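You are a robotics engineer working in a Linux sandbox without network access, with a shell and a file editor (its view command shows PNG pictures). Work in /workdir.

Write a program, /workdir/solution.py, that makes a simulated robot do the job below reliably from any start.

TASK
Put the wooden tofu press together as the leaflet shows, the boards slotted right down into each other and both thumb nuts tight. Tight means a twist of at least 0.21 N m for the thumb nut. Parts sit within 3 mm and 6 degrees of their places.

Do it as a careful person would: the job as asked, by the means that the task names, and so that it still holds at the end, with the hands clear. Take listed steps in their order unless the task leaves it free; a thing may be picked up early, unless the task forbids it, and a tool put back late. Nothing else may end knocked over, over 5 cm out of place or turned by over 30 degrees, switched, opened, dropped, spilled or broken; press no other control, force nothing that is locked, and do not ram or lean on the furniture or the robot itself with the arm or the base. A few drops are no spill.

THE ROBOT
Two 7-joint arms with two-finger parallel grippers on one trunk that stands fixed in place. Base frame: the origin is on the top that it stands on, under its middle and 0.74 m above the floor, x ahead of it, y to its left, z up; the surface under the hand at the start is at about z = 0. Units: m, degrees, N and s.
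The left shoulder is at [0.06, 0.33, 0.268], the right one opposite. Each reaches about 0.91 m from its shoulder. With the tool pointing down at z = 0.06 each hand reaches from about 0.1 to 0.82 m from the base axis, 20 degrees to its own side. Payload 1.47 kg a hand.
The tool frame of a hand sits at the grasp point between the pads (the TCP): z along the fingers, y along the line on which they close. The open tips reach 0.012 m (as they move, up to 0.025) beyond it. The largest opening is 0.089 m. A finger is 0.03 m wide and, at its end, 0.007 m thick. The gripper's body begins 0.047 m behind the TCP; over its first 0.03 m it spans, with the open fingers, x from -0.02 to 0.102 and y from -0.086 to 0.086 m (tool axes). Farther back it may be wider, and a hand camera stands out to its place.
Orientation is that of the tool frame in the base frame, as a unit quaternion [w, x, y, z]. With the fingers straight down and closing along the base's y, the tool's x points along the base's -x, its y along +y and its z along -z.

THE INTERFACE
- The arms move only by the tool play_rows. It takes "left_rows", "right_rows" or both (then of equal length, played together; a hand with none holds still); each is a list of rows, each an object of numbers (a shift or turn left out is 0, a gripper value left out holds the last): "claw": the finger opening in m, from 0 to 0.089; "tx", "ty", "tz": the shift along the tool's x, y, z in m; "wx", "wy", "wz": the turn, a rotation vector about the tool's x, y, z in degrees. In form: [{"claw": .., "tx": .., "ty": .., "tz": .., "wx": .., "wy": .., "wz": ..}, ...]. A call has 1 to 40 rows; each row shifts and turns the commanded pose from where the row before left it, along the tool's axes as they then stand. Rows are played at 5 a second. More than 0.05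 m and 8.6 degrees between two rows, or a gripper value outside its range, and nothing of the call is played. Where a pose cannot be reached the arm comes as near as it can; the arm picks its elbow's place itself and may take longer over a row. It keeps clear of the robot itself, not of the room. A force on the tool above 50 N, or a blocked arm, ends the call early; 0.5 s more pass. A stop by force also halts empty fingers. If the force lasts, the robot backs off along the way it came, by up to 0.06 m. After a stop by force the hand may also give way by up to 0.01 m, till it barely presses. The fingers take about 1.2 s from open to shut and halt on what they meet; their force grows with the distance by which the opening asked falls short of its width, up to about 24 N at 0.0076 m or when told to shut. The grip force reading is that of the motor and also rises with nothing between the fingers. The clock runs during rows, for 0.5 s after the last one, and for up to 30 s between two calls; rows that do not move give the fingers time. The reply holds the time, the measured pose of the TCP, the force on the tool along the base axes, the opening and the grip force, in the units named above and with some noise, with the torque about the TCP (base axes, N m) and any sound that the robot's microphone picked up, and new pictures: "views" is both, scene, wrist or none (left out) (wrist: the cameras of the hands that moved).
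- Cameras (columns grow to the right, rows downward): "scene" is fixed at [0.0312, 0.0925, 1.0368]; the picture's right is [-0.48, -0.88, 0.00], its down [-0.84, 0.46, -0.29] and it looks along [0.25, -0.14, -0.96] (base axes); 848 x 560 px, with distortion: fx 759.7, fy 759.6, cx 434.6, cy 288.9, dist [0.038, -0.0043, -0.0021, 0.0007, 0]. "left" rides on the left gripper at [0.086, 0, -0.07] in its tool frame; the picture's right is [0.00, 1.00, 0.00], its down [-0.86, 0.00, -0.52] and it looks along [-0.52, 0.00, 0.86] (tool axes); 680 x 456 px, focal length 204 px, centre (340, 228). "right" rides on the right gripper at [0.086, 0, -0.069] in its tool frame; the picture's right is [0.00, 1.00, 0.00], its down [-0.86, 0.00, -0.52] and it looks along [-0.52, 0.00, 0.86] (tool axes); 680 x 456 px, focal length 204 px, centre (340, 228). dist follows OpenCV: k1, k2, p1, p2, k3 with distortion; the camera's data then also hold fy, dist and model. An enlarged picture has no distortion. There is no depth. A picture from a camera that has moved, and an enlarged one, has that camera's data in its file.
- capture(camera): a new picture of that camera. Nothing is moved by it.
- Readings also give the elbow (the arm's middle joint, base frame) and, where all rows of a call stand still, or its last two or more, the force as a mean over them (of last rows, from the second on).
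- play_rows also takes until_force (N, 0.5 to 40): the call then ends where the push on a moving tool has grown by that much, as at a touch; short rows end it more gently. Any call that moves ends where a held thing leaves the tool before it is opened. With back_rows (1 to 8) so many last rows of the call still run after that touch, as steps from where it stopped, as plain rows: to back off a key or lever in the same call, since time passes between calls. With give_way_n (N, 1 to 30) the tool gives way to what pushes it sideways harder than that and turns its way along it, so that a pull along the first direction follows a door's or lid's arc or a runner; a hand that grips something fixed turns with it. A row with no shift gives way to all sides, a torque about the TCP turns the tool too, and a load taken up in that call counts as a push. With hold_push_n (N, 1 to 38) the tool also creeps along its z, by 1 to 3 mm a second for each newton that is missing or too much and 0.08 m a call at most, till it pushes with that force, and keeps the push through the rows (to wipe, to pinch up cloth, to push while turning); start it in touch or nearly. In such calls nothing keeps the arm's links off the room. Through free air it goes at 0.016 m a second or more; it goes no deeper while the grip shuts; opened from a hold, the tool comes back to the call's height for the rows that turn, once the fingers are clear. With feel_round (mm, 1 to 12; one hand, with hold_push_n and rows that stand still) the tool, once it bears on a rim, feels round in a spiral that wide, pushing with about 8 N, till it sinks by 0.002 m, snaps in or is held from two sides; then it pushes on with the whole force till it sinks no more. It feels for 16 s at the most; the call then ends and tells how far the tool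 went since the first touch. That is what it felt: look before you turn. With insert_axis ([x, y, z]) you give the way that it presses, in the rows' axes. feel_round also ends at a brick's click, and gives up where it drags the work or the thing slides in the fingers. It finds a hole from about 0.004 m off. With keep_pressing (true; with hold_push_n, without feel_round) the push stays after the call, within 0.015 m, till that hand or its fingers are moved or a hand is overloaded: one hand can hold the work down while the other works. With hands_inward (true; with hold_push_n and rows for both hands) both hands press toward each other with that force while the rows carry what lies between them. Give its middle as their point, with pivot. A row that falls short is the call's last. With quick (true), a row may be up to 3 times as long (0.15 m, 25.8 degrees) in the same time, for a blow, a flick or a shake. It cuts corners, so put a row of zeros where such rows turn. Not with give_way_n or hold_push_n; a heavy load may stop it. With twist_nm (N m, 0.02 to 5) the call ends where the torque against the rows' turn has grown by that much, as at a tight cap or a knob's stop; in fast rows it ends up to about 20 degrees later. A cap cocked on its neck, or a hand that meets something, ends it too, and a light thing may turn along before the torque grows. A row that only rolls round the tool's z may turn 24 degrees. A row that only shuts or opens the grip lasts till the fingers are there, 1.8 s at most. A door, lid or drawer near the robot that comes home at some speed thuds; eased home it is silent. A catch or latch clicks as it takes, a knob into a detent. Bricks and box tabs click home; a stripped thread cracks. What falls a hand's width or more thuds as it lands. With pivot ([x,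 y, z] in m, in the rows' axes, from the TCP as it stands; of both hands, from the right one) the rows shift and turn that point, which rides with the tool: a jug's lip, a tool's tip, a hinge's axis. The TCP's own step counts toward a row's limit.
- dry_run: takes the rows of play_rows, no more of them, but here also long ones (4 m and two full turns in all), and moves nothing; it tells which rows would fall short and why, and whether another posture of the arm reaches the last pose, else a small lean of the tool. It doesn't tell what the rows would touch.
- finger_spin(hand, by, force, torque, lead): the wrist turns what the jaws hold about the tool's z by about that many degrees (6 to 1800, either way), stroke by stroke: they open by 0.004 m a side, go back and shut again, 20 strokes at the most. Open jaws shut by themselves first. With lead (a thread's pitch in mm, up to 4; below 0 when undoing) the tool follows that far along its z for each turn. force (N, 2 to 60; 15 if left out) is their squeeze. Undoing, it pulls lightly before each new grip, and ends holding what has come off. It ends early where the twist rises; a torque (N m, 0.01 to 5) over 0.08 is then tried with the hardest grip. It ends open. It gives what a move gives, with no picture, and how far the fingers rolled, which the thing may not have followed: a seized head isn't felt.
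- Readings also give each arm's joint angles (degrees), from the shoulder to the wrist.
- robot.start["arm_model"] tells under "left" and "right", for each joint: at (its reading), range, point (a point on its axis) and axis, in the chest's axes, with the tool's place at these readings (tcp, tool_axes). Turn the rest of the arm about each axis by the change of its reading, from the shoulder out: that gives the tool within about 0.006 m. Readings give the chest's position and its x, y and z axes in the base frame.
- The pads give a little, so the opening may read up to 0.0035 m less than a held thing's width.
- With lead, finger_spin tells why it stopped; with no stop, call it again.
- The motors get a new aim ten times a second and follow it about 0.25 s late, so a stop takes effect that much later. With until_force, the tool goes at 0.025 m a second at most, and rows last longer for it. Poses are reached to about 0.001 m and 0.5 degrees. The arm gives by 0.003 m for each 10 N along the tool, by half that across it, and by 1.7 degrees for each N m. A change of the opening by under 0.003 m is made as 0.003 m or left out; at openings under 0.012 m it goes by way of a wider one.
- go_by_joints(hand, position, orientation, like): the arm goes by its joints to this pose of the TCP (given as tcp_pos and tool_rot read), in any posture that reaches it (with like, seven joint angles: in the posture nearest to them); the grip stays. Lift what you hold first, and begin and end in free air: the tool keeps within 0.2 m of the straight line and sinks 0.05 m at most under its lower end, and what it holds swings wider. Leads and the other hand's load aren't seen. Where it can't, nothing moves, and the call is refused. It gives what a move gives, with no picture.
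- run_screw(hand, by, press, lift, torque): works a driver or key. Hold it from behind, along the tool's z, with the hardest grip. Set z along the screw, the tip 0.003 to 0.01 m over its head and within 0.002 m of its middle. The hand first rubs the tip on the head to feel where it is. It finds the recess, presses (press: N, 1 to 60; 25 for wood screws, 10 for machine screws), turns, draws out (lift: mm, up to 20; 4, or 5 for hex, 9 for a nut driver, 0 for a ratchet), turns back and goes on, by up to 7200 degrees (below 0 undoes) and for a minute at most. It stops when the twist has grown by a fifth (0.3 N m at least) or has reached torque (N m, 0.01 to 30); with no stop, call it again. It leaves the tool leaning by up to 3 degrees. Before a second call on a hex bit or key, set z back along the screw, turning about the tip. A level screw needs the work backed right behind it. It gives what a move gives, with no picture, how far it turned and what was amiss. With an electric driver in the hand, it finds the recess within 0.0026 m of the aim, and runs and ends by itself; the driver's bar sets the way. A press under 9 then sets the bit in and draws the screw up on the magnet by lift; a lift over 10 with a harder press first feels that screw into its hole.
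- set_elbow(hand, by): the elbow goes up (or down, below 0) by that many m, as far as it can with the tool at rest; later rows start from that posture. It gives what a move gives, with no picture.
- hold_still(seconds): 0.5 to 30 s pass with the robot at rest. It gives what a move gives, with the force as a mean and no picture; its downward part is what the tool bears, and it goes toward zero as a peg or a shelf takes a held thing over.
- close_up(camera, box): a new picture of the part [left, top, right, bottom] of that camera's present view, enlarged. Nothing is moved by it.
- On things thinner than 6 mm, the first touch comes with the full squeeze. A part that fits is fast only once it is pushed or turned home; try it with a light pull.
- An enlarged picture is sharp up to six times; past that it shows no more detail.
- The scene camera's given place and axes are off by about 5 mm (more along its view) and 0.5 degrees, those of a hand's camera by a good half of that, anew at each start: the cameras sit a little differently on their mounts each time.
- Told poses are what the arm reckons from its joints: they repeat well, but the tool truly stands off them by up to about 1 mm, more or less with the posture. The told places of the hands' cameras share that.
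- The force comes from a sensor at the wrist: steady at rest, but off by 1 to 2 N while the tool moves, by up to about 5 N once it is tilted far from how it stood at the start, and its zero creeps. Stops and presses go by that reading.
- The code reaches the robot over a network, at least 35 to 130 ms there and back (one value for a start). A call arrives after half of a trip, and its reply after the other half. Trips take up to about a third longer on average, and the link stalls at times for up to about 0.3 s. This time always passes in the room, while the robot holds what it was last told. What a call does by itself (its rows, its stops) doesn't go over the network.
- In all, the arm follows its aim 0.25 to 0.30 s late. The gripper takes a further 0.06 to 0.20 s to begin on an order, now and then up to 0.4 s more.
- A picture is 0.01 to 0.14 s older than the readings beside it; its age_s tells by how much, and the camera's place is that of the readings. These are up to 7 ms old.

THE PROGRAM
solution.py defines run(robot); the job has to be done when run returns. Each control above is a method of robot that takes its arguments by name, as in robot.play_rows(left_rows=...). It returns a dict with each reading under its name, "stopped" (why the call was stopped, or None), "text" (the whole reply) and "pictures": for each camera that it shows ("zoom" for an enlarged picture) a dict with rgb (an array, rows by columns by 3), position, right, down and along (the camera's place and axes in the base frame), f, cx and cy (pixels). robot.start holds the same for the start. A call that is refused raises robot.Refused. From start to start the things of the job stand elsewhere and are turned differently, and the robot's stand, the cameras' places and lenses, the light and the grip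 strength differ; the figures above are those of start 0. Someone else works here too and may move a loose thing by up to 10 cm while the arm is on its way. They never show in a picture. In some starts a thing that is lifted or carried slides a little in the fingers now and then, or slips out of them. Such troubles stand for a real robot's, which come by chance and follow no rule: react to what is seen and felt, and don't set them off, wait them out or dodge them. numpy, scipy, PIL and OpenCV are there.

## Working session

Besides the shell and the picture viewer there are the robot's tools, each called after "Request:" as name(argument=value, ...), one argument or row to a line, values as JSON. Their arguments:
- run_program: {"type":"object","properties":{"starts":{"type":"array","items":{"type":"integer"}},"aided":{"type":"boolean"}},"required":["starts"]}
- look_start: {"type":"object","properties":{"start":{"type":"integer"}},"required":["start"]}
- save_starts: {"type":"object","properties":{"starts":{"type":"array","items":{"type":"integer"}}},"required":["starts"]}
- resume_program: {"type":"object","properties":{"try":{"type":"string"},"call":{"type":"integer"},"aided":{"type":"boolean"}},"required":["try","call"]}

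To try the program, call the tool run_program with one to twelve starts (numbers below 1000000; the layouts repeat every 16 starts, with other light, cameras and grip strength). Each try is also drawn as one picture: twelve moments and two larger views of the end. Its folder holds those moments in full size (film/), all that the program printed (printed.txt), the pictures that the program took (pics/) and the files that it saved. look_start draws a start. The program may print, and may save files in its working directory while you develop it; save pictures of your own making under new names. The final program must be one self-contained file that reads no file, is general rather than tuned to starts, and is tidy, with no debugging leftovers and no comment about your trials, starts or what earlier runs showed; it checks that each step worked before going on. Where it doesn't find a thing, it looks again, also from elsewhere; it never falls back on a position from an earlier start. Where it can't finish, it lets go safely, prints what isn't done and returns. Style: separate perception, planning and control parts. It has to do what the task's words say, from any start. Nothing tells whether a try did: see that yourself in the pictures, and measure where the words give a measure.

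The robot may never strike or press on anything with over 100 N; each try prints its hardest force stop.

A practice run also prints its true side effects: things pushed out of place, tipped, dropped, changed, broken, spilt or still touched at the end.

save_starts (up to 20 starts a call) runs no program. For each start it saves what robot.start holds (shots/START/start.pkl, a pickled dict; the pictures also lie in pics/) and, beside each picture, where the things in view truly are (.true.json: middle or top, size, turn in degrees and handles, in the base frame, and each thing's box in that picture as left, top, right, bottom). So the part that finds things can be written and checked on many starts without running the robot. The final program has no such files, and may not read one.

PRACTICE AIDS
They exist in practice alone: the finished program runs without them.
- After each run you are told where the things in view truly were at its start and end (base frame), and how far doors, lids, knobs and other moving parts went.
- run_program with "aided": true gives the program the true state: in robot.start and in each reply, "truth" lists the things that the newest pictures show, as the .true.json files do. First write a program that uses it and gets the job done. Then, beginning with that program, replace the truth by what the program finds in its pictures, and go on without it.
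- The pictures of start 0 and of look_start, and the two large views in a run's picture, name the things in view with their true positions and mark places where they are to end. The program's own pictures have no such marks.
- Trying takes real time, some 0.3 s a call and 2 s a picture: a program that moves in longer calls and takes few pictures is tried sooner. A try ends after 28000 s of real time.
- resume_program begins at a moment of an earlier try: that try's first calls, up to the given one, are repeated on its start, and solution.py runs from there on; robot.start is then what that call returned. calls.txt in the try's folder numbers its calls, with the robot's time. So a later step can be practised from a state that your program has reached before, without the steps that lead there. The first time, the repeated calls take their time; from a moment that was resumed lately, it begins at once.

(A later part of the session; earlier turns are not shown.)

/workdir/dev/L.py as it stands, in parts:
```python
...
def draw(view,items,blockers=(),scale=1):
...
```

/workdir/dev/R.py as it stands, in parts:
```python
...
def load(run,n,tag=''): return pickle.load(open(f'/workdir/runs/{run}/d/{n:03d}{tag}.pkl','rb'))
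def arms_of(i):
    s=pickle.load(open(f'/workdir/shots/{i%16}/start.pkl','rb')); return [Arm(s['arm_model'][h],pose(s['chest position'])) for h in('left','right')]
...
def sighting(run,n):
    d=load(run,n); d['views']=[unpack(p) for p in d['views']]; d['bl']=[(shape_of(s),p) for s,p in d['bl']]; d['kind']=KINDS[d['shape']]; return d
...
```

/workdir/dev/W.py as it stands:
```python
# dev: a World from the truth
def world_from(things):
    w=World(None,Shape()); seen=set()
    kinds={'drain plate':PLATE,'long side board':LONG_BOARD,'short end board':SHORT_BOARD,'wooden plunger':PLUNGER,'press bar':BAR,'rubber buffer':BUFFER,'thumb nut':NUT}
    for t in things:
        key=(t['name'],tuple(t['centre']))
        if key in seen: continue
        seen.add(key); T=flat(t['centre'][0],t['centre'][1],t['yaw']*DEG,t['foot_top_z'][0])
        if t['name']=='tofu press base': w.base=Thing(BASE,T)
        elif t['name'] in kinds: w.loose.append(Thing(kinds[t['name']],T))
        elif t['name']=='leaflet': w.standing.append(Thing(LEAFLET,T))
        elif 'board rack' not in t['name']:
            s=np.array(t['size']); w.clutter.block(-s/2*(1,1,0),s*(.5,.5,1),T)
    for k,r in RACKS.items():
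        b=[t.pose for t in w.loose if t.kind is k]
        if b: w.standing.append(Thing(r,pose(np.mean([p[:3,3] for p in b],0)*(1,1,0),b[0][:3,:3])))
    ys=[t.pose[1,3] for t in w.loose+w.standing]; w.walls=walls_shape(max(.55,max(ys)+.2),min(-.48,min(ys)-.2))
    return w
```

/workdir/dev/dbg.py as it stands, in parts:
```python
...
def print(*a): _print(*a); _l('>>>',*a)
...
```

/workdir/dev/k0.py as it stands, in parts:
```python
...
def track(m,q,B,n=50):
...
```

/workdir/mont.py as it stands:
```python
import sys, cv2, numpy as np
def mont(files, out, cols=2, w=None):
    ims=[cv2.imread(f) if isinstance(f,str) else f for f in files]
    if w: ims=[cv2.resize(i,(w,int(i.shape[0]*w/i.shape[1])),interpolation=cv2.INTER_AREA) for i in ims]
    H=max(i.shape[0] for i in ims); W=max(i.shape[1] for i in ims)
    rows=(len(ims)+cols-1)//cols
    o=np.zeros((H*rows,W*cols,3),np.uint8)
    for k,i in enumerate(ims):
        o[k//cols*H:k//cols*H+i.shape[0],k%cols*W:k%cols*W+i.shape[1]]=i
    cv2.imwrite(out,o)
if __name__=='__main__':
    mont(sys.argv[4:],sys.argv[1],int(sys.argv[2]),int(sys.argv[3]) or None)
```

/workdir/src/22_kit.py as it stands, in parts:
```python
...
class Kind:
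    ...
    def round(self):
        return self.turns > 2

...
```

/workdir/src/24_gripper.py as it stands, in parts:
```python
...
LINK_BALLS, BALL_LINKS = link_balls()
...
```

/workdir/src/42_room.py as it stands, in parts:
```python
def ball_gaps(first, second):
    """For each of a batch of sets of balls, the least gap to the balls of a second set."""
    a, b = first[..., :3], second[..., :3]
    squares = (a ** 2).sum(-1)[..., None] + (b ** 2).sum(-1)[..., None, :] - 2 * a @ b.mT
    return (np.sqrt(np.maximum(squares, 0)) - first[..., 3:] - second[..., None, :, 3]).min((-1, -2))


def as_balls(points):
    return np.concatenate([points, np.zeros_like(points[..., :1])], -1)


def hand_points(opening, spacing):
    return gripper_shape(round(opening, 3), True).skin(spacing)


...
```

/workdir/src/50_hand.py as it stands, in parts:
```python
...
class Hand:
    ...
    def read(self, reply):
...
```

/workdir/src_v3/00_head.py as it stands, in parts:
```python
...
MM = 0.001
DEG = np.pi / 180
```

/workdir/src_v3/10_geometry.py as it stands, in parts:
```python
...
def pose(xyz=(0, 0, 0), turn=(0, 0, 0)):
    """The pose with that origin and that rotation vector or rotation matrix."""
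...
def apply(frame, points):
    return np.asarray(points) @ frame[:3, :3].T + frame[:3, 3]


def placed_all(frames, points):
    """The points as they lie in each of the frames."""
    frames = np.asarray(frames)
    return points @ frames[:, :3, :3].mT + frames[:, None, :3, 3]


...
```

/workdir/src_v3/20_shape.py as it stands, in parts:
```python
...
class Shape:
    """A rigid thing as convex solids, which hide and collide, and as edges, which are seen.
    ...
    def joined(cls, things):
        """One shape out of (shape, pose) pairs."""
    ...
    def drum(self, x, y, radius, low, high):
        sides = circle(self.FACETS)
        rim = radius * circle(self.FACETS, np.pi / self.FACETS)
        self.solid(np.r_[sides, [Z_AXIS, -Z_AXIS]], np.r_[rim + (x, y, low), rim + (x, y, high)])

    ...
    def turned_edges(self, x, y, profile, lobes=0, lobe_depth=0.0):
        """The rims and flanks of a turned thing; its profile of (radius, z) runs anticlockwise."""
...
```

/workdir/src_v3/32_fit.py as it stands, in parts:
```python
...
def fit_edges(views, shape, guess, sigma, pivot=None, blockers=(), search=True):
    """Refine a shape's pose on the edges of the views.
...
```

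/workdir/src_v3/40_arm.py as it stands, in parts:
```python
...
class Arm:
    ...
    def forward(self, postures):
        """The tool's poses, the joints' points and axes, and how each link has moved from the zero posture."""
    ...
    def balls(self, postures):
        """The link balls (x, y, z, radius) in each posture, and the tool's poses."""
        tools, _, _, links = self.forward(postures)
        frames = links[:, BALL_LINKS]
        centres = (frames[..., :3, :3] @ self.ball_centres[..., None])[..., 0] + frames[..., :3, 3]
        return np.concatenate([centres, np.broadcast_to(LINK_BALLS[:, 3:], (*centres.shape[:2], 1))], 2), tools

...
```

```bash
cd /workdir; cat dev/S.py | head -40; grep -h "SHORT" runs/04[0-2]*/log.txt | cut -c1-140 | sort | uniq | head -50
```

```text
exec(open('/workdir/dev/L.py').read()); exec(open('/workdir/dev/W.py').read())
def survey_data(i):
    return pickle.load(open(glob.glob(f'/workdir/runs/02[12]_start{32+i}/survey.pkl')[0],'rb'))
def tiles(d,h): return [View(p,f) for p,f in d[h]['pics'][1:]]
def full_truth(i):
    T=truth(i); d=survey_data(i)
    for t in d['truth']:
        if not any(t['name']==u['name'] and np.linalg.norm(np.subtract(t['centre'],u['centre']))<.004 for u in T): T.append(t)
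    extra={5:('rubber buffer',[.087,.208,.008],27),9:('thumb nut',[.116,-.436,.009],103),14:('thumb nut',[.095,-.249,.009],70)}
    if i in extra:
        n,c,y=extra[i]
        if not any(np.linalg.norm(np.subtract(c,u['centre']))<.004 for u in T): T.append(dict(name=n,centre=c,yaw=y,foot_top_z=[0,0]))
    return T
def scan(i):
    d=survey_data(i); s=d['start']; chest=pose(s['chest position'])
    arms={h:Arm(s['arm_model'][h],chest) for h in('left','right')}
    balls=np.vstack([arms[h].balls(d[h]['posture'][None])[0][0][BALL_LINKS<=4] for h in arms])
    wide=[];til=[]
    for h in arms:
        vs=[v.without([(gripper_shape(round(d[h]['opening'],3)),d[h]['tool']),(MAST,np.eye(4))],balls) for v in (View(*d[h]['pics'][0]),View(stitch([p for p,f in d[h]['pics'][1:]]),d[h]['pics'][1][1]))]
        wide.append(vs[0]); til.append(vs[1])
    return wide,til
def stitch(ps,key='rgb'):
    return dict(ps[0],**{key:np.hstack([np.vstack([p[key] for p in ps[:2]]),np.vstack([p[key] for p in ps[2:]])])})
  31   49.9   SHORT right [0.21 0.32 7.87 0.16 0.17 0.11] [129. -74. -79. 171. -54.  96.  47.] 
  43   56.8   SHORT right [ 4.09 -0.37  6.88  0.13  0.04  0.11] [ 72. -12.  -4. 168.  -2.  64.   0.] ["right joints allow a turn about the t
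  61   91.1   SHORT right [ 0.44  0.03  7.23  0.14 -0.07  0.07] [115. -46. -60. 174. -37.  75.  29.] ["right joints allow a turn about the t
  85  135.5   SHORT left [ 4.7  -0.63  7.42  0.08  0.03 -0.04] [101.  27. -15. 121. 107.  21.  59.] ["left joints allow a turn about the too
 114  188.1   SHORT left [ 0.5  -0.01  6.5   0.14 -0.07  0.07] [ 97.  26.  -9. 121.  72.  14.  92.] ["left hand out of reach, approached as 
 224  364.2   SHORT right [-0.46  2.05  5.28 -0.12  0.23  0.11] [ 47.   1.  11. 140.  -2.  39.  60.] ["right joints allow a turn about the t
 225  365.8   SHORT right [-0.33 -1.7  -5.14  0.    0.    0.  ] [ 47.  -3.  11. 139.  -1.  44.  60.] ["right joints allow a turn about the t
 228  374.4   SHORT right [ 0.34  1.22  4.99 -0.23  0.23 -0.  ] [ 49.  -3.  15. 144.  -1.  38.  65.] ["right joints allow a turn about the t
 330  603.5   SHORT left [ 0.32 -0.05 15.72 -0.41 -0.11 -0.04] [  14.  -86.  -74.  173.  -66.   94. -128.] ["left hand out of reach, approac
 331  606.0   SHORT left [ 11.21   0.44 -64.13   0.01   0.    -0.15] [  20.  -89.  -54.  166.  -46.  103. -125.] ["left hand out of reach, a
 351  640.7   SHORT left [-0.17 -0.33 12.15 -0.08  0.03 -0.17] [  12.  -80.  -73.  174.  -64.   88. -130.] ["left hand out of reach, approac
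 352  643.2   SHORT left [ 11.58   0.26 -63.29  -0.04   0.11  -0.  ] [  16.  -84.  -52.  167.  -44.   99. -129.] ["left hand out of reach, a
 380  684.9   SHORT left [ 0.54  0.39 13.62 -0.14  0.13  0.09] [  12.  -80.  -73.  174.  -64.   88. -129.] ["left hand out of reach, approac
 381  687.4   SHORT left [ 11.2   -0.29 -64.36   0.     0.     0.  ] [  16.  -84.  -52.  167.  -44.   99. -128.] ["left hand out of reach, a
 409  729.2   SHORT left [ 0.72  0.17 14.86  0.08 -0.14  0.21] [  12.  -80.  -72.  174.  -64.   88. -129.] ["left hand out of reach, approac
 410  731.7   SHORT left [ 11.28  -0.44 -65.41  -0.19   0.17  -0.02] [  16.  -84.  -52.  167.  -44.   98. -128.] ["left hand out of reach, a
 436  771.0   SHORT left [ 0.82 -0.3  13.37 -0.02  0.18 -0.05] [  12.  -80.  -73.  174.  -64.   88. -130.] ["left hand out of reach, approac
 436  815.0   SHORT left [ 0.21 -0.6  12.63  0.07 -0.03 -0.15] [  14.  -86.  -75.  173.  -67.   94. -127.] ["left hand out of reach, approac
 437  773.6   SHORT left [ 10.57  -0.18 -65.23   0.     0.     0.  ] [  16.  -84.  -52.  167.  -44.   99. -129.] ["left hand out of reach, a
 437  817.4   SHORT left [ 11.29   0.83 -63.12   0.06   0.15   0.01] [  20.  -88.  -54.  166.  -46.  103. -125.] ["left hand out of reach, a
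 462  854.5   SHORT left [ 0.57 -0.49 15.59 -0.06  0.18  0.31] [  14.  -86.  -74.  173.  -66.   94. -127.] ["left hand out of reach, approac
 463  856.9   SHORT left [ 10.46   0.42 -64.62   0.     0.     0.  ] [  20.  -89.  -54.  166.  -46.  103. -125.] ["left hand out of reach, a
 465  817.7   SHORT left [ 0.    0.33 13.68 -0.05 -0.08 -0.01] [  12.  -80.  -73.  174.  -64.   89. -129.] ["left hand out of reach, approac
 466  820.1   SHORT left [ 11.48  -0.03 -64.82  -0.04   0.11  -0.  ] [  17.  -85.  -52.  167.  -44.   99. -128.] ["left hand out of reach, a
 492  899.7   SHORT left [-0.21 -0.2  15.99 -0.03 -0.19  0.35] [  14.  -86.  -74.  173.  -66.   94. -127.] ["left hand out of reach, approac
 493  902.1   SHORT left [ 11.19   0.79 -63.77   0.11   0.04   0.01] [  20.  -88.  -54.  166.  -46.  103. -124.] ["left hand out of reach, a
 495  865.3   SHORT left [-0.43  0.4  15.83 -0.14  0.13  0.09] [  12.  -81.  -72.  174.  -63.   89. -129.] ["left hand out of reach, approac
 496  867.7   SHORT left [ 11.34  -0.44 -64.33   0.01  -0.    -0.11] [  16.  -85.  -52.  167.  -44.   99. -128.] ["left hand out of reach, a
 521  942.4   SHORT left [ 0.32 -1.1  12.37  0.16  0.    0.01] [  14.  -85.  -75.  173.  -67.   93. -127.] ["left hand out of reach, approac
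 522  944.8   SHORT left [ 11.54   1.37 -62.61   0.01   0.01  -0.15] [  20.  -88.  -53.  166.  -46.  103. -125.] ["left hand out of reach, a
 548  981.9   SHORT left [ 0.17  0.17 16.08  0.05  0.33 -0.15] [  14.  -86.  -74.  173.  -66.   94. -127.] ["left hand out of reach, approac
 549  984.3   SHORT left [ 10.97   0.01 -63.1   -0.16   0.07   0.09] [  20.  -88.  -53.  166.  -46.  102. -125.] ["left hand out of reach, a
 578 1025.8   SHORT left [-0.02 -0.06 14.04  0.08 -0.4  -0.  ] [  15.  -86.  -75.  173.  -66.   94. -127.] ["left hand out of reach, approac
 579 1028.2   SHORT left [ 11.3    0.17 -65.64   0.06   0.15   0.01] [  20.  -88.  -54.  166.  -46.  103. -125.] ["left hand out of reach, a
 606 1068.8   SHORT left [ 0.79 -0.37 12.12  0.13 -0.24  0.22] [  14.  -85.  -75.  173.  -67.   93. -127.] ["left hand out of reach, approac
 607 1071.2   SHORT left [ 10.45   0.75 -64.78   0.06   0.15   0.01] [  20.  -88.  -54.  166.  -46.  102. -125.] ["left hand out of reach, a
```

```bash
cd /workdir; cat dev/L.py | head -20; cat > dev/selfgap.py <<'EOF'
exec(open('/workdir/dev/R.py').read())
arms=arms_of(10)
def pairs(arm,q,op=0.036):
    b,tools=arm.balls(np.atleast_2d(q)); out={}
    hand=as_balls(placed_all(tools,hand_points(op,0.012)))
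    for i,j in ((4,0),(4,1),(4,2),(5,0),(5,1),(5,2),(5,3),(6,0),(6,1),(6,2),(6,3)):
        out[i,j]=ball_gaps(b[:,BALL_LINKS==i],b[:,BALL_LINKS==j])
    for j in range(5): out['h',j]=ball_gaps(hand,b[:,BALL_LINKS==j])
    return out
st=[[14,-86,-75,173,-67,94,-127],[20,-88,-54,166,-46,103,-125],[12,-80,-73,174,-64,88,-130],[16,-84,-52,167,-44,99,-129]]
P=pairs(arms[0],np.radians(st))
ok=[]
for f in glob.glob('/workdir/runs/0[34]*/track.txt'):
    if '042_start74' in f or '042_start90' in f: continue
    for l in open(f):
        w=l.split()
        q=np.array(w[2:9],float)
        if q[3]>2.6: ok.append((w[1],q,f,w[0]))
print(len(ok))
O={n:pairs(arms[k],np.array([q for h,q,f,c in ok if h==n])) for k,n in enumerate(('left','right'))}
for k in P: print(k,(P[k]/MM).round(1),'ok min',[(np.sort(O[n][k])[[0,3,10,30]]/MM).round(1) for n in O])
EOF
python3 dev/selfgap.py
```

```text
import glob,sys,pickle,json,os,time
sys.path.insert(0,'/workdir')
from mont import mont
for _f in sorted(glob.glob('/workdir/src/*.py')): exec(compile(open(_f).read(),_f,'exec'))
np.set_printoptions(precision=3,suppress=True,linewidth=200)
def draw(view,items,blockers=(),scale=1):
    im=cv2.resize(np.clip(view.rgb[...,::-1],0,255).astype(np.uint8),None,fx=scale,fy=scale,interpolation=cv2.INTER_CUBIC)
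    for shape,place,*b in items:
        pts,pix,nrm=seen_edges(view,shape,place,b[0] if b else blockers)
        if not len(pts): continue
        way,c=nearest_edges(view,pix,nrm,1.5)
        for p,w,k in zip(pix,way,c):
            col=(0,255,0) if abs(w)<1.3 and k>EDGE_CONTRAST else (0,0,255)
            cv2.circle(im,tuple(np.round(((p+.5)*scale-.5)*16).astype(int)),int(16*1.0),col,-1,cv2.LINE_AA,4)
    return im
def mmdeg(v): return np.r_[v[:3]/MM,v[3:]/DEG]
def truth(i):
    d={}
    for c in ['scene','left','right']:
        for t in json.load(open(f'/workdir/shots/{i%16}/pics/000_{c}.true.json'))['things']: d[(t['name'],tuple(t['centre']))]=t
2207
(4, 0) [182.8 216.3 191.9 222.5] ok min [array([230.1, 232.4, 268.4, 276.1]), array([197.9, 200.9, 205. , 224.3])]
(4, 1) [151.8 166.4 149.7 164.3] ok min [array([146.4, 146.6, 153.4, 161.1]), array([146.4, 148. , 151.9, 154. ])]
(4, 2) [74.2 88.5 72.2 86.5] ok min [array([62. , 62.3, 67.3, 67.8]), array([68.8, 70.4, 72.2, 75.6])]
(5, 0) [153.4 199.3 155.8 201. ] ok min [array([ 85.6,  97.9, 133.3, 172.2]), array([137.3, 137.5, 141. , 153.8])]
(5, 1) [ 90.1 115.9  86.4 112.2] ok min [array([17.1, 20.1, 51.2, 83.8]), array([67.4, 68.2, 77. , 79.6])]
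(5, 2) [55.7 77.  52.6 74. ] ok min [array([38.2, 38.6, 47.3, 48.3]), array([47.5, 50. , 52.3, 57.5])]
(5, 3) [54.3 57.1 52.3 57.1] ok min [array([48.9, 49.1, 55.8, 57. ]), array([48.8, 50.6, 54.3, 56.3])]
(6, 0) [114.5 152.6 111.7 151.2] ok min [array([103.7, 114.3, 132.4, 156.5]), array([ 88.1,  91.6,  93.4, 113.1])]
(6, 1) [72.6 98.8 67.6 97.2] ok min [array([ 56. ,  57. ,  65.1, 100.7]), array([59.5, 64. , 76.2, 82.4])]
(6, 2) [112.5 136.4 107.  133.6] ok min [array([54.5, 55.1, 77.2, 80.4]), array([72. , 73.3, 81. , 86.2])]
(6, 3) [152.4 171.6 150.  169.1] ok min [array([141.9, 142.5, 148.7, 165. ]), array([146.2, 148.4, 154.2, 157.6])]
('h', 0) [22.5 56.3 19.6 54.9] ok min [array([56.1, 70.9, 75. , 98.3]), array([16. , 16.9, 19. , 24.5])]
('h', 1) [22.6 15.3 19.8 14.2] ok min [array([43.5, 68. , 73.3, 99. ]), array([18. , 22.5, 36.6, 49.8])]
('h', 2) [97.  55.  94.2 52.7] ok min [array([57.2, 60.3, 73.8, 78.2]), array([61.4, 66.6, 77.6, 80.7])]
('h', 3) [169.5 132.3 176.6 135.7] ok min [array([169.3, 184.2, 202.7, 217. ]), array([128.2, 135.5, 155.3, 176.7])]
('h', 4) [208.6 196.4 217.5 204.8] ok min [array([218.9, 229.2, 238.4, 245.2]), array([176. , 181.9, 195.7, 209.5])]
```

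```bash
cd /workdir; cat >> dev/selfgap.py <<'EOF'
def nearest(arm,q,op=0.036):
    b,tools=arm.balls(q[None]); pts=hand_points(op,0.004); w=apply(tools[0],pts); bb=b[0][BALL_LINKS<=1]
    g=np.linalg.norm(w[:,None]-bb[:,:3],axis=2)-bb[:,3]; i,j=np.unravel_index(g.argmin(),g.shape)
    rel=w[i]-arm.shoulder
    return 'gap %.1f tool pt %s rel %s r %.1f'%(g.min()/MM,(pts[i]/MM).round(),(rel/MM).round(),np.hypot(*rel[:2])/MM)
print()
for q in st: print(q,nearest(arms[0],np.radians(q)))
for k,n in enumerate(('left','right')):
    L=[(q,f,c) for h,q,f,c in ok if h==n]; g=np.minimum(O[n]['h',1],O[n]['h',0])
    for i in np.argsort(O[n]['h',1])[:8]: print(n,L[i][1].split('/')[-2],L[i][2],np.degrees(L[i][0]).round(),nearest(arms[k],L[i][0]))
EOF
python3 dev/selfgap.py | tail -21
```

```text
[14, -86, -75, 173, -67, 94, -127] gap 22.5 tool pt [112.  13. -87.] rel [  48.   52. -105.] r 71.0
[20, -88, -54, 166, -46, 103, -125] gap 15.3 tool pt [112.  13. -87.] rel [ 47.  50. -22.] r 68.3
[12, -80, -73, 174, -64, 88, -130] gap 19.6 tool pt [112.  13. -87.] rel [  47.   49. -105.] r 68.1
[16, -84, -52, 167, -44, 99, -129] gap 14.2 tool pt [112.   8. -87.] rel [ 49.  46. -23.] r 67.2
left 037_start72 377 [120. -46. -25. 155. -13. 100.  -3.] gap 43.5 tool pt [-15.  25.  24.] rel [ -6. -94. -72.] r 94.4
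left 037_start72 365 [131. -50. -14. 163. -13.  86.  -3.] gap 66.3 tool pt [-57.  16. -81.] rel [ -41. -113.   -2.] r 120.3
left 037_start72 372 [132. -51. -14. 161. -13.  89.  -3.] gap 67.7 tool pt [-57.  16. -81.] rel [ -42. -114.   12.] r 121.1
left 037_start72 362 [132. -51. -14. 160. -13.  90.  -3.] gap 68.0 tool pt [-57.  16. -81.] rel [ -42. -113.   17.] r 120.8
left 037_start72 368 [131. -47. -16. 167. -15.  79.  -2.] gap 68.5 tool pt [-57.  16. -81.] rel [ -42. -113.  -35.] r 120.9
left 037_start72 371 [131. -47. -16. 167. -15.  79.  -2.] gap 68.8 tool pt [-57.  16. -81.] rel [ -42. -114.  -36.] r 121.1
left 037_start72 376 [132. -51. -14. 158. -12.  93.  -3.] gap 71.2 tool pt [-15.  25.  24.] rel [ -52. -110.  -78.] r 121.8
left 037_start72 375 [132. -51. -14. 157. -12.  93.  -3.] gap 71.7 tool pt [-15.  25.  24.] rel [ -52. -111.  -77.] r 122.3
right 037_start78 526 [141. -78. -46. 156. -24. 117.  45.] gap 18.0 tool pt [-15. -25.  24.] rel [  8.  68. -72.] r 68.9
right 037_start78 551 [ 96. -42. -24. 155.  -8. 105.  14.] gap 20.9 tool pt [-15. -18.  24.] rel [ 12.  71. -69.] r 71.9
right 037_start78 475 [105. -46. -32. 155. -10. 106.  21.] gap 22.4 tool pt [-15. -18.  24.] rel [ 13.  72. -69.] r 73.4
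right 037_start78 602 [102. -44. -29. 155.  -9. 105.  18.] gap 22.5 tool pt [-15. -18.  24.] rel [ 13.  72. -70.] r 73.5
right 037_start73 686 [145. -75. -46. 151. -25. 120.  41.] gap 34.1 tool pt [-15. -25.  24.] rel [ 25.  82. -56.] r 85.3
right 037_start73 691 [135. -78. -72. 170. -52. 106.  37.] gap 16.0 tool pt [-15. -25.  24.] rel [  25.   61. -206.] r 66.0
right 037_start73 575 [146. -75. -46. 151. -26. 120.  41.] gap 35.6 tool pt [-15. -25.  24.] rel [ 26.  83. -56.] r 86.9
right 037_start73 541 [145. -75. -46. 151. -25. 120.  41.] gap 35.9 tool pt [-15. -25.  24.] rel [ 24.  84. -56.] r 87.2
```

```bash
cd /workdir; cat > dev/selfgap2.py <<'EOF'
exec(open('/workdir/dev/R.py').read())
arms=dict(zip(('left','right'),arms_of(10)))
rows=[]
for f in sorted(glob.glob('/workdir/runs/0[34]*/track.txt')):
    for l in open(f):
        w=l.split(); q=np.array(w[2:9],float); arm=arms[w[1]]
        if q[3]<2.3: continue
        pts=hand_points(float(w[9]),0.006); P=apply(arm.forward(q[None])[0][0],pts)-arm.shoulder*(1,1,0)
        r=np.hypot(*P[:,:2].T); r[(P[:,2]<0.085)|(P[:,2]>0.3)]=1; i=r.argmin()
        if r[i]<0.09: rows.append((r[i]/MM,w[1],f.split('/')[-2],w[0],(P[i]/MM).round(),(pts[i]/MM).round()))
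seen=set()
for r in sorted(rows,key=lambda r:r[0]):
    k=(r[2],tuple(np.rint(r[4]/15)))
    if k not in seen: seen.add(k); print('%.1f'%r[0],*r[1:])
EOF
python3 dev/selfgap2.py | head -50
```

```text
68.2 left 042_start90 496 [ 47.  49. 245.] [112.  13. -87.]
68.2 left 042_start90 351 [ 47.  50. 162.] [112.  13. -87.]
68.5 left 042_start74 607 [ 48.  49. 246.] [112.  13. -87.]
68.7 left 042_start74 436 [ 48.  50. 163.] [112.  13. -87.]
69.3 left 042_start74 522 [ 49.  49. 248.] [112.  13. -87.]
71.7 right 037_start78 526 [ 26.  67. 196.] [-15.  -8.  24.]
73.4 right 037_start78 551 [  8.  73. 199.] [-15. -22.  23.]
74.0 left 042_start90 332 [ 52.  53. 299.] [105.  13. -75.]
75.4 left 042_start90 378 [ 56.  50. 210.] [112.   6. -87.]
75.5 left 042_start90 463 [ 52.  55. 209.] [112.  13. -87.]
76.2 left 042_start74 434 [ 53.  55. 209.] [112.  13. -87.]
76.5 left 042_start90 328 [ 53.  55. 209.] [112.  13. -87.]
76.8 left 042_start74 576 [ 52.  56. 209.] [112.  13. -87.]
81.9 left 042_start74 97 [68. 46. 97.] [ 12.  81. -55.]
82.1 right 037_start73 691 [34. 75. 86.] [-15. -17.  -3.]
82.1 left 042_start90 32 [ 72.  39. 201.] [-15. -48.  10.]
82.8 left 042_start90 30 [73. 40. 95.] [-15. -48.  10.]
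83.3 left 042_start90 29 [ 73.  40. 207.] [-15. -48.  10.]
84.2 left 042_start90 462 [ 57.  62. 294.] [100.  13. -67.]
85.1 right 037_start73 579 [ 36.  77. 154.] [-57. -16. -81.]
85.2 left 042_start74 33 [ 76.  39. 203.] [-15. -48.  10.]
85.3 right 037_start73 689 [ 35.  78. 166.] [-57. -16. -81.]
85.7 left 042_start74 433 [ 59.  62. 293.] [100.  13. -67.]
85.9 right 037_start78 575 [ 18.  84. 167.] [-57. -16. -81.]
87.1 right 037_start78 500 [ 9. 87. 85.] [-15. -26.   7.]
88.3 right 041_start78 61 [ 20.  86. 152.] [-57. -16. -81.]
88.5 right 040_start78 31 [ 19.  86. 152.] [-57. -16. -81.]
```

```bash
cd /workdir; cat runs/042_start73/printed.txt; grep -n "TAKE thumb" runs/042_start73/log.txt | head -3; awk '/TAKE thumb/{f=1} f' runs/042_start73/log.txt | cut -c1-250 | head -90
```

```text
Setback: the long board is not between the fingers.
Setback: the long board is not between the fingers.
Setback: the thumb nut is not between the fingers.
Setback: there is no room to grip the thumb nut that way.
Setback: the thumb nut is out of reach.
Setback: the thumb nut is out of reach.
Setback: the thumb nut is not where it was.
Setback: the thumb nut is not where it was.
Setback: the thumb nut does not get tight.
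Setback: the thumb nut does not get tight.
Setback: no thumb nut is in sight.
Not built in: thumb nut.
242: 421  702.1 == TAKE thumb nut right cost 0.9 [ 114.97 -443.69    0.  ] grasp [  5.38 -30.  ]
252: 442  777.3 == TAKE thumb nut right cost 0.2 [ 400. -300.    0.] grasp [0. 0.]
260: 470  831.9 == TAKE thumb nut right cost 0.8 [ 109.75 -257.48    0.  ] grasp [  9.69 -40.  ]
 421  702.1 == TAKE thumb nut right cost 0.9 [ 114.97 -443.69    0.  ] grasp [  5.38 -30.  ]
 427  743.3   see#164 loose s0.76 w0.69 n169 [ 7.15 -1.97  0.38  0.    0.    1.17] ERR [-0.1  0.8 -0.1]
 430  749.0   see#165 loose s0.75 w0.61 n175 [-0.41 -0.5   0.    0.    0.   -0.44] ERR [-0.5  0.3 -0.1]
 432  751.5   gripped 31.9 28.0 [-0.46  0.    0.15  0.    0.21  0.  ]
 435  755.7   see#166 held0.5 s0.66 w0.59 n141 [-0.21  0.03  0.09 -0.03 -0.25  1.29] ERR [-0.3  0.3 -0.1]
 435  755.7   see#167 held6.0 s0.66 w0.59 n142 [-0.43  0.03  0.32 -0.03 -0.33  1.28] ERR [-0.   0.3 -0.2]
 435  755.7 == SET DOWN thumb nut [ 400. -300.    0.]
 438  760.3   see#168 held0.5 s0.66 w0.59 n142 [-0.15  0.05  0.07 -0.03 -0.32  1.35] ERR [ 0.1 -0.3 -0.7]
 438  760.3   see#169 held6.0 s0.67 w0.59 n143 [-0.08 -0.01  0.12 -0.03 -0.14  0.05] ERR [ 0.2 -0.3 -0.7]
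 440  771.1   stop right row 14:  F [-0.6 -1.3  0.6] op 31.9 z 32.4
 442  777.3 == TAKE thumb nut right cost 0.2 [ 400. -300.    0.] grasp [0. 0.]
 446  814.5   see#170 loose s0.85 w0.79 n210 [-0.05 -0.28 -0.05  0.    0.    0.19] ERR [ 0.7  0.4 -0.5]
 449  820.0   see#171 loose s0.82 w0.74 n187 [-0.16 -0.33  0.39  0.    0.    0.15] ERR [ 0.6  0.  -0.2]
 452  824.1   gripped 30.8 28.4 [-0.02  0.    0.15  0.   -0.4   0.  ]
 454  828.3   stop right row 10: the held thing left the tool F [-1.   0.3 -0.3] op 0.0 z 207.1
 454  828.3   HEARD thud
 454  828.3 >>> Setback: the thumb nut is not between the fingers.
 470  831.9 SURVEY#172 True [('base', 268.0, -249.0, 90), ('thumb n', 110.0, -257.0, -10), ('thumb n', 208.0, 628.0, 0), ('leaflet', 578.0, -295.0, -95), ('long ra', 355.0, -425.0, 6), ('short r', 245.0, -578.0, 163)]
 470  831.9 == TAKE thumb nut right cost 0.8 [ 109.75 -257.48    0.  ] grasp [  9.69 -40.  ]
 475  873.8   see#173 loose s0.78 w0.73 n178 [-5.32  1.64  0.32  0.    0.   -2.66] ERR [ 0.4  0.4 -0.2]
 476  877.3 >>> Setback: there is no room to grip the thumb nut that way.
 478  911.0 == TAKE thumb nut left cost 2.2 [ 112.26 -252.51    0.32] grasp [ 13.41 -20.  ]
 484  922.9   see#174 loose s0.84 w0.79 n190 [-0.16 -0.03 -0.16  0.    0.    0.13] ERR [ 0.3  0.3 -0.3]
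 487  928.4   see#175 loose s0.76 w0.64 n172 [ 0.2  -0.37  0.18  0.    0.    0.49] ERR [ 0.5 -0.  -0.2]
 489  930.9   gripped 31.9 27.9 [ 0.16  0.   -0.27  0.   -0.    0.  ]
 492  935.3   see#176 held0.5 s0.67 w0.59 n139 [-0.    0.01 -0.05 -0.04 -0.04  0.31] ERR [ 0.5  0.2 -0.4]
 492  935.3   see#177 held6.0 s0.67 w0.59 n137 [ 0.19  0.01 -0.22 -0.05  0.03  0.28] ERR [ 0.2  0.2 -0.3]
 492  935.3 == SET DOWN thumb nut [225. -50.   0.]
 495  940.8   see#178 held0.5 s0.71 w0.62 n147 [ 0.04 -0.   -0.05 -0.05 -0.07  0.34] ERR [ 0.5  0.7 -0. ]
 495  940.8   see#179 held6.0 s0.71 w0.62 n146 [ 0.2   0.   -0.14 -0.04  0.02 -0.05] ERR [0.3 0.7 0.1]
 497  951.5   stop left row 13:  F [0.3 0.6 0.6] op 31.9 z 31.8
 501  965.0 == TAKE thumb nut right cost 0.2 [225. -50.   0.] grasp [0. 0.]
 506  974.5   see#180 loose s0.78 w0.74 n193 [0.37 1.19 0.03 0.   0.   0.52] ERR [ 0.1  0.2 -0.5]
 509  980.0   see#181 loose s0.83 w0.78 n190 [-0.26 -0.6   0.23  0.    0.   -0.66] ERR [-0.1 -0.4 -0.2]
 511  982.5   gripped 31.9 28.3 [ 0.31  0.    0.66  0.   -0.1   0.  ]
 514  986.7   see#182 held0.5 s0.70 w0.58 n146 [-0.07 -0.1  -0.01 -0.05 -0.14  0.22] ERR [ 0.  -0.  -0.4]
 514  986.7   see#183 held6.0 s0.70 w0.58 n145 [-0.13 -0.1   0.02 -0.05 -0.21  0.21] ERR [ 0.1 -0.  -0.5]
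 514  986.7 -- FIT thumb nut
 518  992.5   see#184 base s0.88 w0.87 n150 [ 3.4  -1.88  0.83  0.   -0.    0.04] ERR [-1.  -1.1  1. ]
 521  994.6   see#185 held0.5 s0.75 w0.69 n178 [-0.04 -0.1  -0.01 -0.04 -0.12  0.26] ERR [ 0.2  0.1 -0.3]
 521  994.6   see#186 held6.0 s0.75 w0.69 n178 [-0.03  0.01  0.04 -0.03 -0.04  0.03] ERR [ 0.3  0.1 -0.4]
 521  994.6   see#187 base s0.88 w0.78 n147 [-0.19  0.28  0.09 -0.01 -0.   -0.01] ERR [-1.2 -0.8  1.1]
 522  997.0   lined 14 [-0.04 -0.05  0.58 -0.04 -0.1  -0.01]
 524  997.0   see#188 held0.5 s0.77 w0.73 n221 [-0.07 -0.09  0.01 -0.05 -0.15  0.25] ERR [ 0.1  0.2 -0.4]
 524  997.0   see#189 held6.0 s0.76 w0.73 n220 [-0.11  0.01  0.07 -0.03 -0.12 -0.02] ERR [ 0.2  0.2 -0.4]
 524  997.0   see#190 base s1.00 w1.00 n137 [ 0.14 -0.09  0.04 -0.    0.   -0.02] ERR [-1.  -0.9  1.1]
 524  997.0   lined 14 [ 0.11 -0.03  0.52  0.12 -0.09  0.  ]
 525  999.4   stop right row 7:  F [-3.5  0.1  0.2] op 31.9 z 159.8
 527  999.4   see#191 held0.5 s0.83 w0.80 n270 [ 0.33 -0.14  0.01 -0.08 -0.32 -0.87] ERR [ 0.3 -0.1  0.3]
 527  999.4   see#192 held6.0 s0.83 w0.81 n271 [ 0.31 -0.03  0.06 -0.07 -0.27 -1.15] ERR [ 0.4 -0.1  0.3]
 527  999.4   see#193 base s1.00 w1.00 n137 [ 0.01  0.16  0.05 -0.    0.01 -0.22] ERR [-1.  -0.7  1.2]
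 527  999.4   lowered -3: [-0.69 -0.92  7.17 -0.18 -0.05 -0.  ] F [-3.5  0.1  0.2] op 31.9
 575 1108.7   stop right row 6: the torque grew by the amount asked F [-0.8 -0.7 -0.1] op 31.6 z 152.1
 602 1139.2   SLOW after 23 borne 0.320 rest -0.000 tw 12 10 13 12 19 19 17 14 12 8 11 19 26 22 31 37 38 | op 16 16 16 16 16 19 19 16 16 16 11 8 8 8 8 8 11 | Fz 4.4
 606 1142.6   see#194 base s0.99 w0.98 n168 [-0.75 -0.76 -0.05 -0.01  0.    0.32] ERR [-0.8 -0.5  1.1]
 606 1142.6   see#195 seated s0.78 w0.74 n347 [ -0.5   -0.58  -0.75   0.32  -0.16 -39.71] ERR [ 0.3  0.4 -0.6]
 607 1144.4 >>> Setback: the thumb nut is out of reach.
 623 1154.2 SURVEY#196 True [('base', 269.0, -251.0, 90), ('thumb n', 209.0, 628.0, -1), ('leaflet', 579.0, -294.0, -95), ('long ra', 356.0, -425.0, 6), ('short r', 246.0, -579.0, 163)]
 623 1154.2 >>> Setback: the thumb nut is out of reach.
 639 1188.0 SURVEY#197 True [('base', 269.0, -251.0, 90), ('thumb n', 377.0, -303.0, 10), ('leaflet', 580.0, -295.0, -95), ('long ra', 356.0, -425.0, 5), ('short r', 246.0, -578.0, 163)]
 640 1220.3 == TAKE thumb nut right cost 0.0 [ 376.74 -303.03    0.  ] grasp [0. 0.]
 645 1229.9   see#198 loose s0.35 w0.29 n86 [ 0.02 -3.5   0.    0.    0.    4.6 ] ERR [-2.6  1.  -0.5]
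 645 1229.9 >>> Setback: the thumb nut is not where it was.
 663 1238.1 SURVEY#199 True [('base', 269.0, -251.0, 90), ('thumb n', 377.0, -302.0, 96, 'z-3 t1', 'ERR [-4.3  0.7 -3.5]'), ('leaflet', 578.0, -293.0, -95), ('long ra', 356.0, -424.0, 6), ('short r', 245.0, -578.0, 163)]
 664 1270.5 == TAKE thumb nut right cost 0.0 [ 376.65 -302.23   -3.05] grasp [0. 0.]
 669 1279.7   see#200 loose s0.55 w0.52 n136 [-0.91 -3.95 -0.6  -0.05  0.09  6.39] ERR [-0.1  0.4 -4.1]
 672 1285.2   see#201 loose s0.44 w0.40 n104 [-0.2  -0.41 -0.53 -0.    0.01 -0.73] ERR [-0.3 -0.  -4.6]
 672 1285.2 >>> Setback: the thumb nut is not where it was.
 689 1293.5 SURVEY#202 True [('base', 269.0, -252.0, 90), ('thumb n', 377.0, -303.0, -32), ('leaflet', 579.0, -295.0, -95), ('long ra', 356.0, -426.0, 6), ('short r', 245.0, -579.0, 163)]
 689 1293.5 == TAKE thumb nut right cost 3.0 [ 377.06 -303.29   -3.84] grasp [0. 0.]
 694 1334.2   see#203 loose s0.75 w0.70 n186 [ 2.85 -3.89 -0.77  0.05  0.07  0.59] ERR [ 0.   0.6 -5.1]
 697 1339.9   see#204 loose s0.67 w0.62 n157 [-0.06 -0.51 -0.26  0.01  0.01 -1.41] ERR [-0.   0.1 -5.4]
 699 1342.4   gripped 31.9 28.0 [ 0.29  0.   -0.24  0.   -0.07  0.  ]
 702 1346.9   see#205 held0.5 s0.65 w0.62 n138 [-0.16 -0.09  0.07 -0.06 -0.31  1.82] ERR [-0.3 -0.5 -5.7]
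 702 1346.9   see#206 held6.0 s0.66 w0.63 n141 [-0.39 -0.09  0.24 -0.05 -0.55  1.73] ERR [-0.1 -0.5 -5.9]
 702 1346.9 -- FIT thumb nut
 704 1349.3   see#207 base s0.91 w0.88 n299 [ 4.06 -0.83  0.69 -0.   -0.01 -0.07] ERR [-1.6 -0.3  0.7]
 707 1351.4   see#208 held0.5 s0.70 w0.68 n298 [-0.18 -0.08  0.15 -0.07 -0.17  1.74] ERR [-0.1 -0.5 -5.4]
 707 1351.4   see#209 held6.0 s0.69 w0.67 n294 [-0.36  0.01  0.33 -0.07 -0.15 -0.11] ERR [ 0.2 -0.5 -5.7]
 707 1351.4   see#210 base s0.90 w0.88 n254 [ 0.12 -0.15  0.44  0.01  0.    0.01] ERR [-1.4 -0.5  1.2]
 712 1360.3   lined 14 [-0.24  0.3  -0.07  0.18  0.47 -0.06]
 714 1360.3   see#211 held0.5 s0.70 w0.66 n301 [-0.19 -0.07  0.15 -0.08 -0.21  1.87] ERR [ 0.2  0.5 -5.9]
 714 1360.3   see#212 held6.0 s0.71 w0.66 n303 [-0.44  0.01  0.31 -0.06 -0.4   0.11] ERR [ 0.5  0.5 -6.2]
 714 1360.3   see#213 base s0.96 w0.93 n231 [ 0.1   0.01  0.14 -0.    0.01  0.02] ERR [-1.3 -0.5  1.3]
 715 1362.3   lined 14 [ 0.17 -0.34 -0.   -0.03 -0.1  -0.03]
 718 1365.6   see#214 held0.5 s0.69 w0.66 n295 [-0.16 -0.08  0.12 -0.07 -0.19  1.81] ERR [-0.  -0.5 -5.9]
 718 1365.6   see#215 held6.0 s0.69 w0.64 n292 [-0.37 -0.01  0.27 -0.06 -0.32 -0.08] ERR [ 0.3 -0.5 -6.2]
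 718 1365.6   see#216 base s0.97 w0.96 n241 [ 0.19  0.04  0.01 -0.    0.02 -0.  ] ERR [-1.1 -0.4  1.3]
 718 1365.6   lowered -3: [-0.3  -0.49 -2.19 -0.06  0.17  0.  ] F [-0.5  2.8  0.1] op 31.9
 814 1579.5 >>> Setback: the thumb nut does not get tight.
```

```bash
cd /workdir; cat mont.py | head -20; python3 - <<'EOF'
import cv2,numpy as np,pickle
def raw(n,k=0):
    d=pickle.load(open(f'/workdir/runs/042_start73/d/{n:03d}.pkl','rb')); return cv2.resize(cv2.imdecode(d['views'][k]['png'],1),(680,456))
ims=[raw(180),raw(203),raw(182),raw(205)]
cv2.imwrite('pics/a.png',np.vstack([np.hstack(ims[:2]),np.hstack(ims[2:])]))
d=pickle.load(open(f'/workdir/runs/042_start73/d/203.pkl','rb'))
print([t for t in d['truth'] if 'nut' in t['name']])
EOF
```

```text
import sys, cv2, numpy as np
def mont(files, out, cols=2, w=None):
    ims=[cv2.imread(f) if isinstance(f,str) else f for f in files]
    if w: ims=[cv2.resize(i,(w,int(i.shape[0]*w/i.shape[1])),interpolation=cv2.INTER_AREA) for i in ims]
    H=max(i.shape[0] for i in ims); W=max(i.shape[1] for i in ims)
    rows=(len(ims)+cols-1)//cols
    o=np.zeros((H*rows,W*cols,3),np.uint8)
    for k,i in enumerate(ims):
        o[k//cols*H:k//cols*H+i.shape[0],k%cols*W:k%cols*W+i.shape[1]]=i
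    cv2.imwrite(out,o)
if __name__=='__main__':
    mont(sys.argv[4:],sys.argv[1],int(sys.argv[2]),int(sys.argv[3]) or None)
[{'name': 'thumb nut', 'centre': [0.269, -0.334, 0.134], 'size': [0.032, 0.032, 0.018], 'yaw': 156.0, 'tilt': 0, 'foot_top_z': [0.125, 0.143]}, {'name': 'thumb nut', 'centre': [0.377, -0.298, 0.009], 'size': [0.032, 0.032, 0.018], 'yaw': 147.0, 'tilt': 180, 'foot_top_z': [0.0, 0.018]}]
```

View /workdir/pics/a.png

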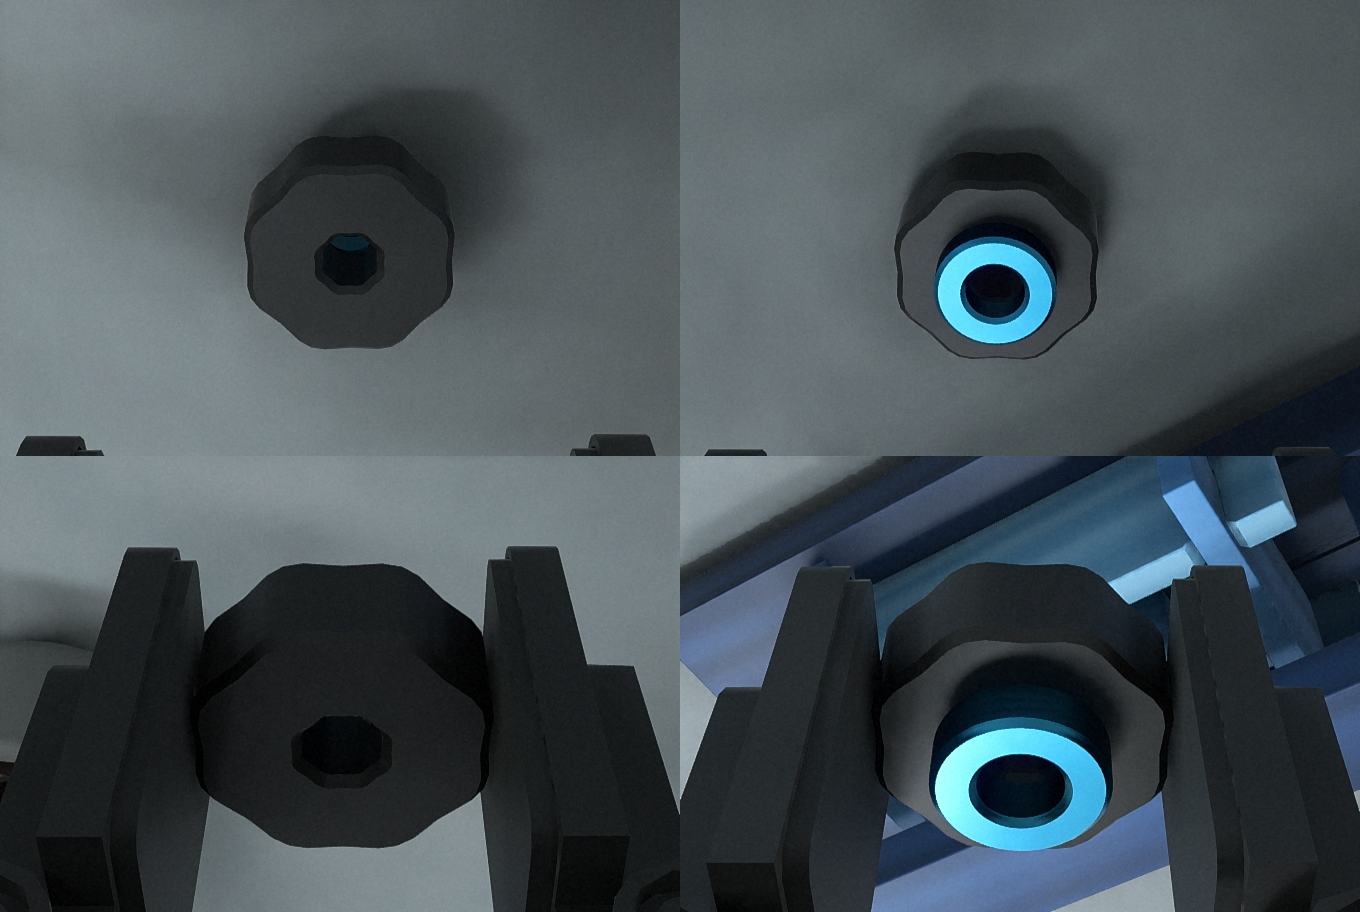

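```bash
cd /workdir; cat > dev/nutfit.py <<'EOF'
exec(open('/workdir/dev/R.py').read())
def collar2(radius,bore,height,c=MM,lobes=0,depth=0.0,cb=None):
    cb=c if cb is None else cb
    s=Shape(1.2*MM); s.drum(0,0,radius*(1-depth),0,height-MM)
    s.turned_edges(0,0,[(bore,0),(radius-c,0),(radius,c),(radius,height-c),(radius-c,height),(bore+cb,height),(bore,height-cb),(bore,0)],lobes,depth); return s
def nut(h=12,r=8,b=4.6,c=1,ch=1):
    return Shape.joined([(collar2(16*MM,4.35*MM,h*MM,ch*MM,8,.065,MM),pose((0,0,(18-h)*MM))),(collar2(r*MM,b*MM,(18-h+2)*MM,c*MM),pose())])
D=[sighting('042_start73',n) for n in (203,204,205,208,211)]
U=[sighting('042_start73',n) for n in (180,181,182,185,188)]
def score(sh,show=False):
    out=[];ims=[]
    for d in D+U:
        g=d['pose']@pose((0,0,.0235),(np.pi,0,0)) if any(d is e for e in D) else d['pose']
        f=fit_edges(d['views'][-1:],sh,g,[MM,MM,MM,DEG,DEG,3*DEG],None,d['bl']); out.append(f.support)
        if show:
            ims.append(draw(d['views'][-1],[(sh,f.pose)],d['bl'])); c=apply(f.pose,(0,0,.009)); print(min([(c-t['centre'])/MM for t in d['truth'] if 'nut' in t['name']],key=np.linalg.norm).round(1),f.support,f.weakest)
    if show: mont([ims[i] for i in (0,2,5,7)],'pics/a.png',2)
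    return np.mean(out[:5]).round(3),np.mean(out[5:]).round(3)
if __name__=='__main__':
    for k,vs in dict(h=(11,11.5,12,12.5,13),r=(7.5,8,8.3,8.6,9),b=(3.4,3.7,4,4.3,4.6,5),c=(.4,.6,.8,1),ch=(.8,1,1.2,1.5)).items():
        print(k,[(v,*map(float,score(nut(**{k:v})))) for v in vs])
    score(nut(),True)
EOF
python3 dev/nutfit.py
```

```text
h [(11, 0.59, 0.787), (11.5, 0.537, 0.783), (12, 0.615, 0.805), (12.5, 0.679, 0.907), (13, 0.568, 0.798)]
r [(7.5, 0.566, 0.805), (8, 0.615, 0.805), (8.3, 0.619, 0.805), (8.6, 0.617, 0.805), (9, 0.708, 0.805)]
b [(3.4, 0.615, 0.805), (3.7, 0.615, 0.805), (4, 0.615, 0.805), (4.3, 0.615, 0.805), (4.6, 0.615, 0.805), (5, 0.615, 0.805)]
c [(0.4, 0.561, 0.805), (0.6, 0.555, 0.805), (0.8, 0.595, 0.805), (1, 0.615, 0.805)]
ch [(0.8, 0.535, 0.671), (1, 0.615, 0.805), (1.2, 0.504, 0.686), (1.5, 0.359, 0.349)]
[-0.6 -0.3  0.8] 0.7192982456140351 0.6740927808020137
[-0.2  0.   0.9] 0.6273764258555133 0.6088742325429823
[0.3 0.3 0.6] 0.5643153526970954 0.549554764572786
[-0.4  0.3  1. ] 0.6016597510373444 0.5792101332446559
[ 0.1 -0.6  0.4] 0.5643153526970954 0.5373787907399334
[ 0.  -0.3  0.1] 0.8421052631578947 0.8213729768974807
[-0.   0.4  0.2] 0.8289473684210527 0.7493443595850283
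[-0.   0.   0.1] 0.7170731707317073 0.5997134743433103
[ 0.1 -0.2  0.2] 0.824390243902439 0.7745624619995279
[ 0.2 -0.2  0.1] 0.8115942028985508 0.7478501308997612
```

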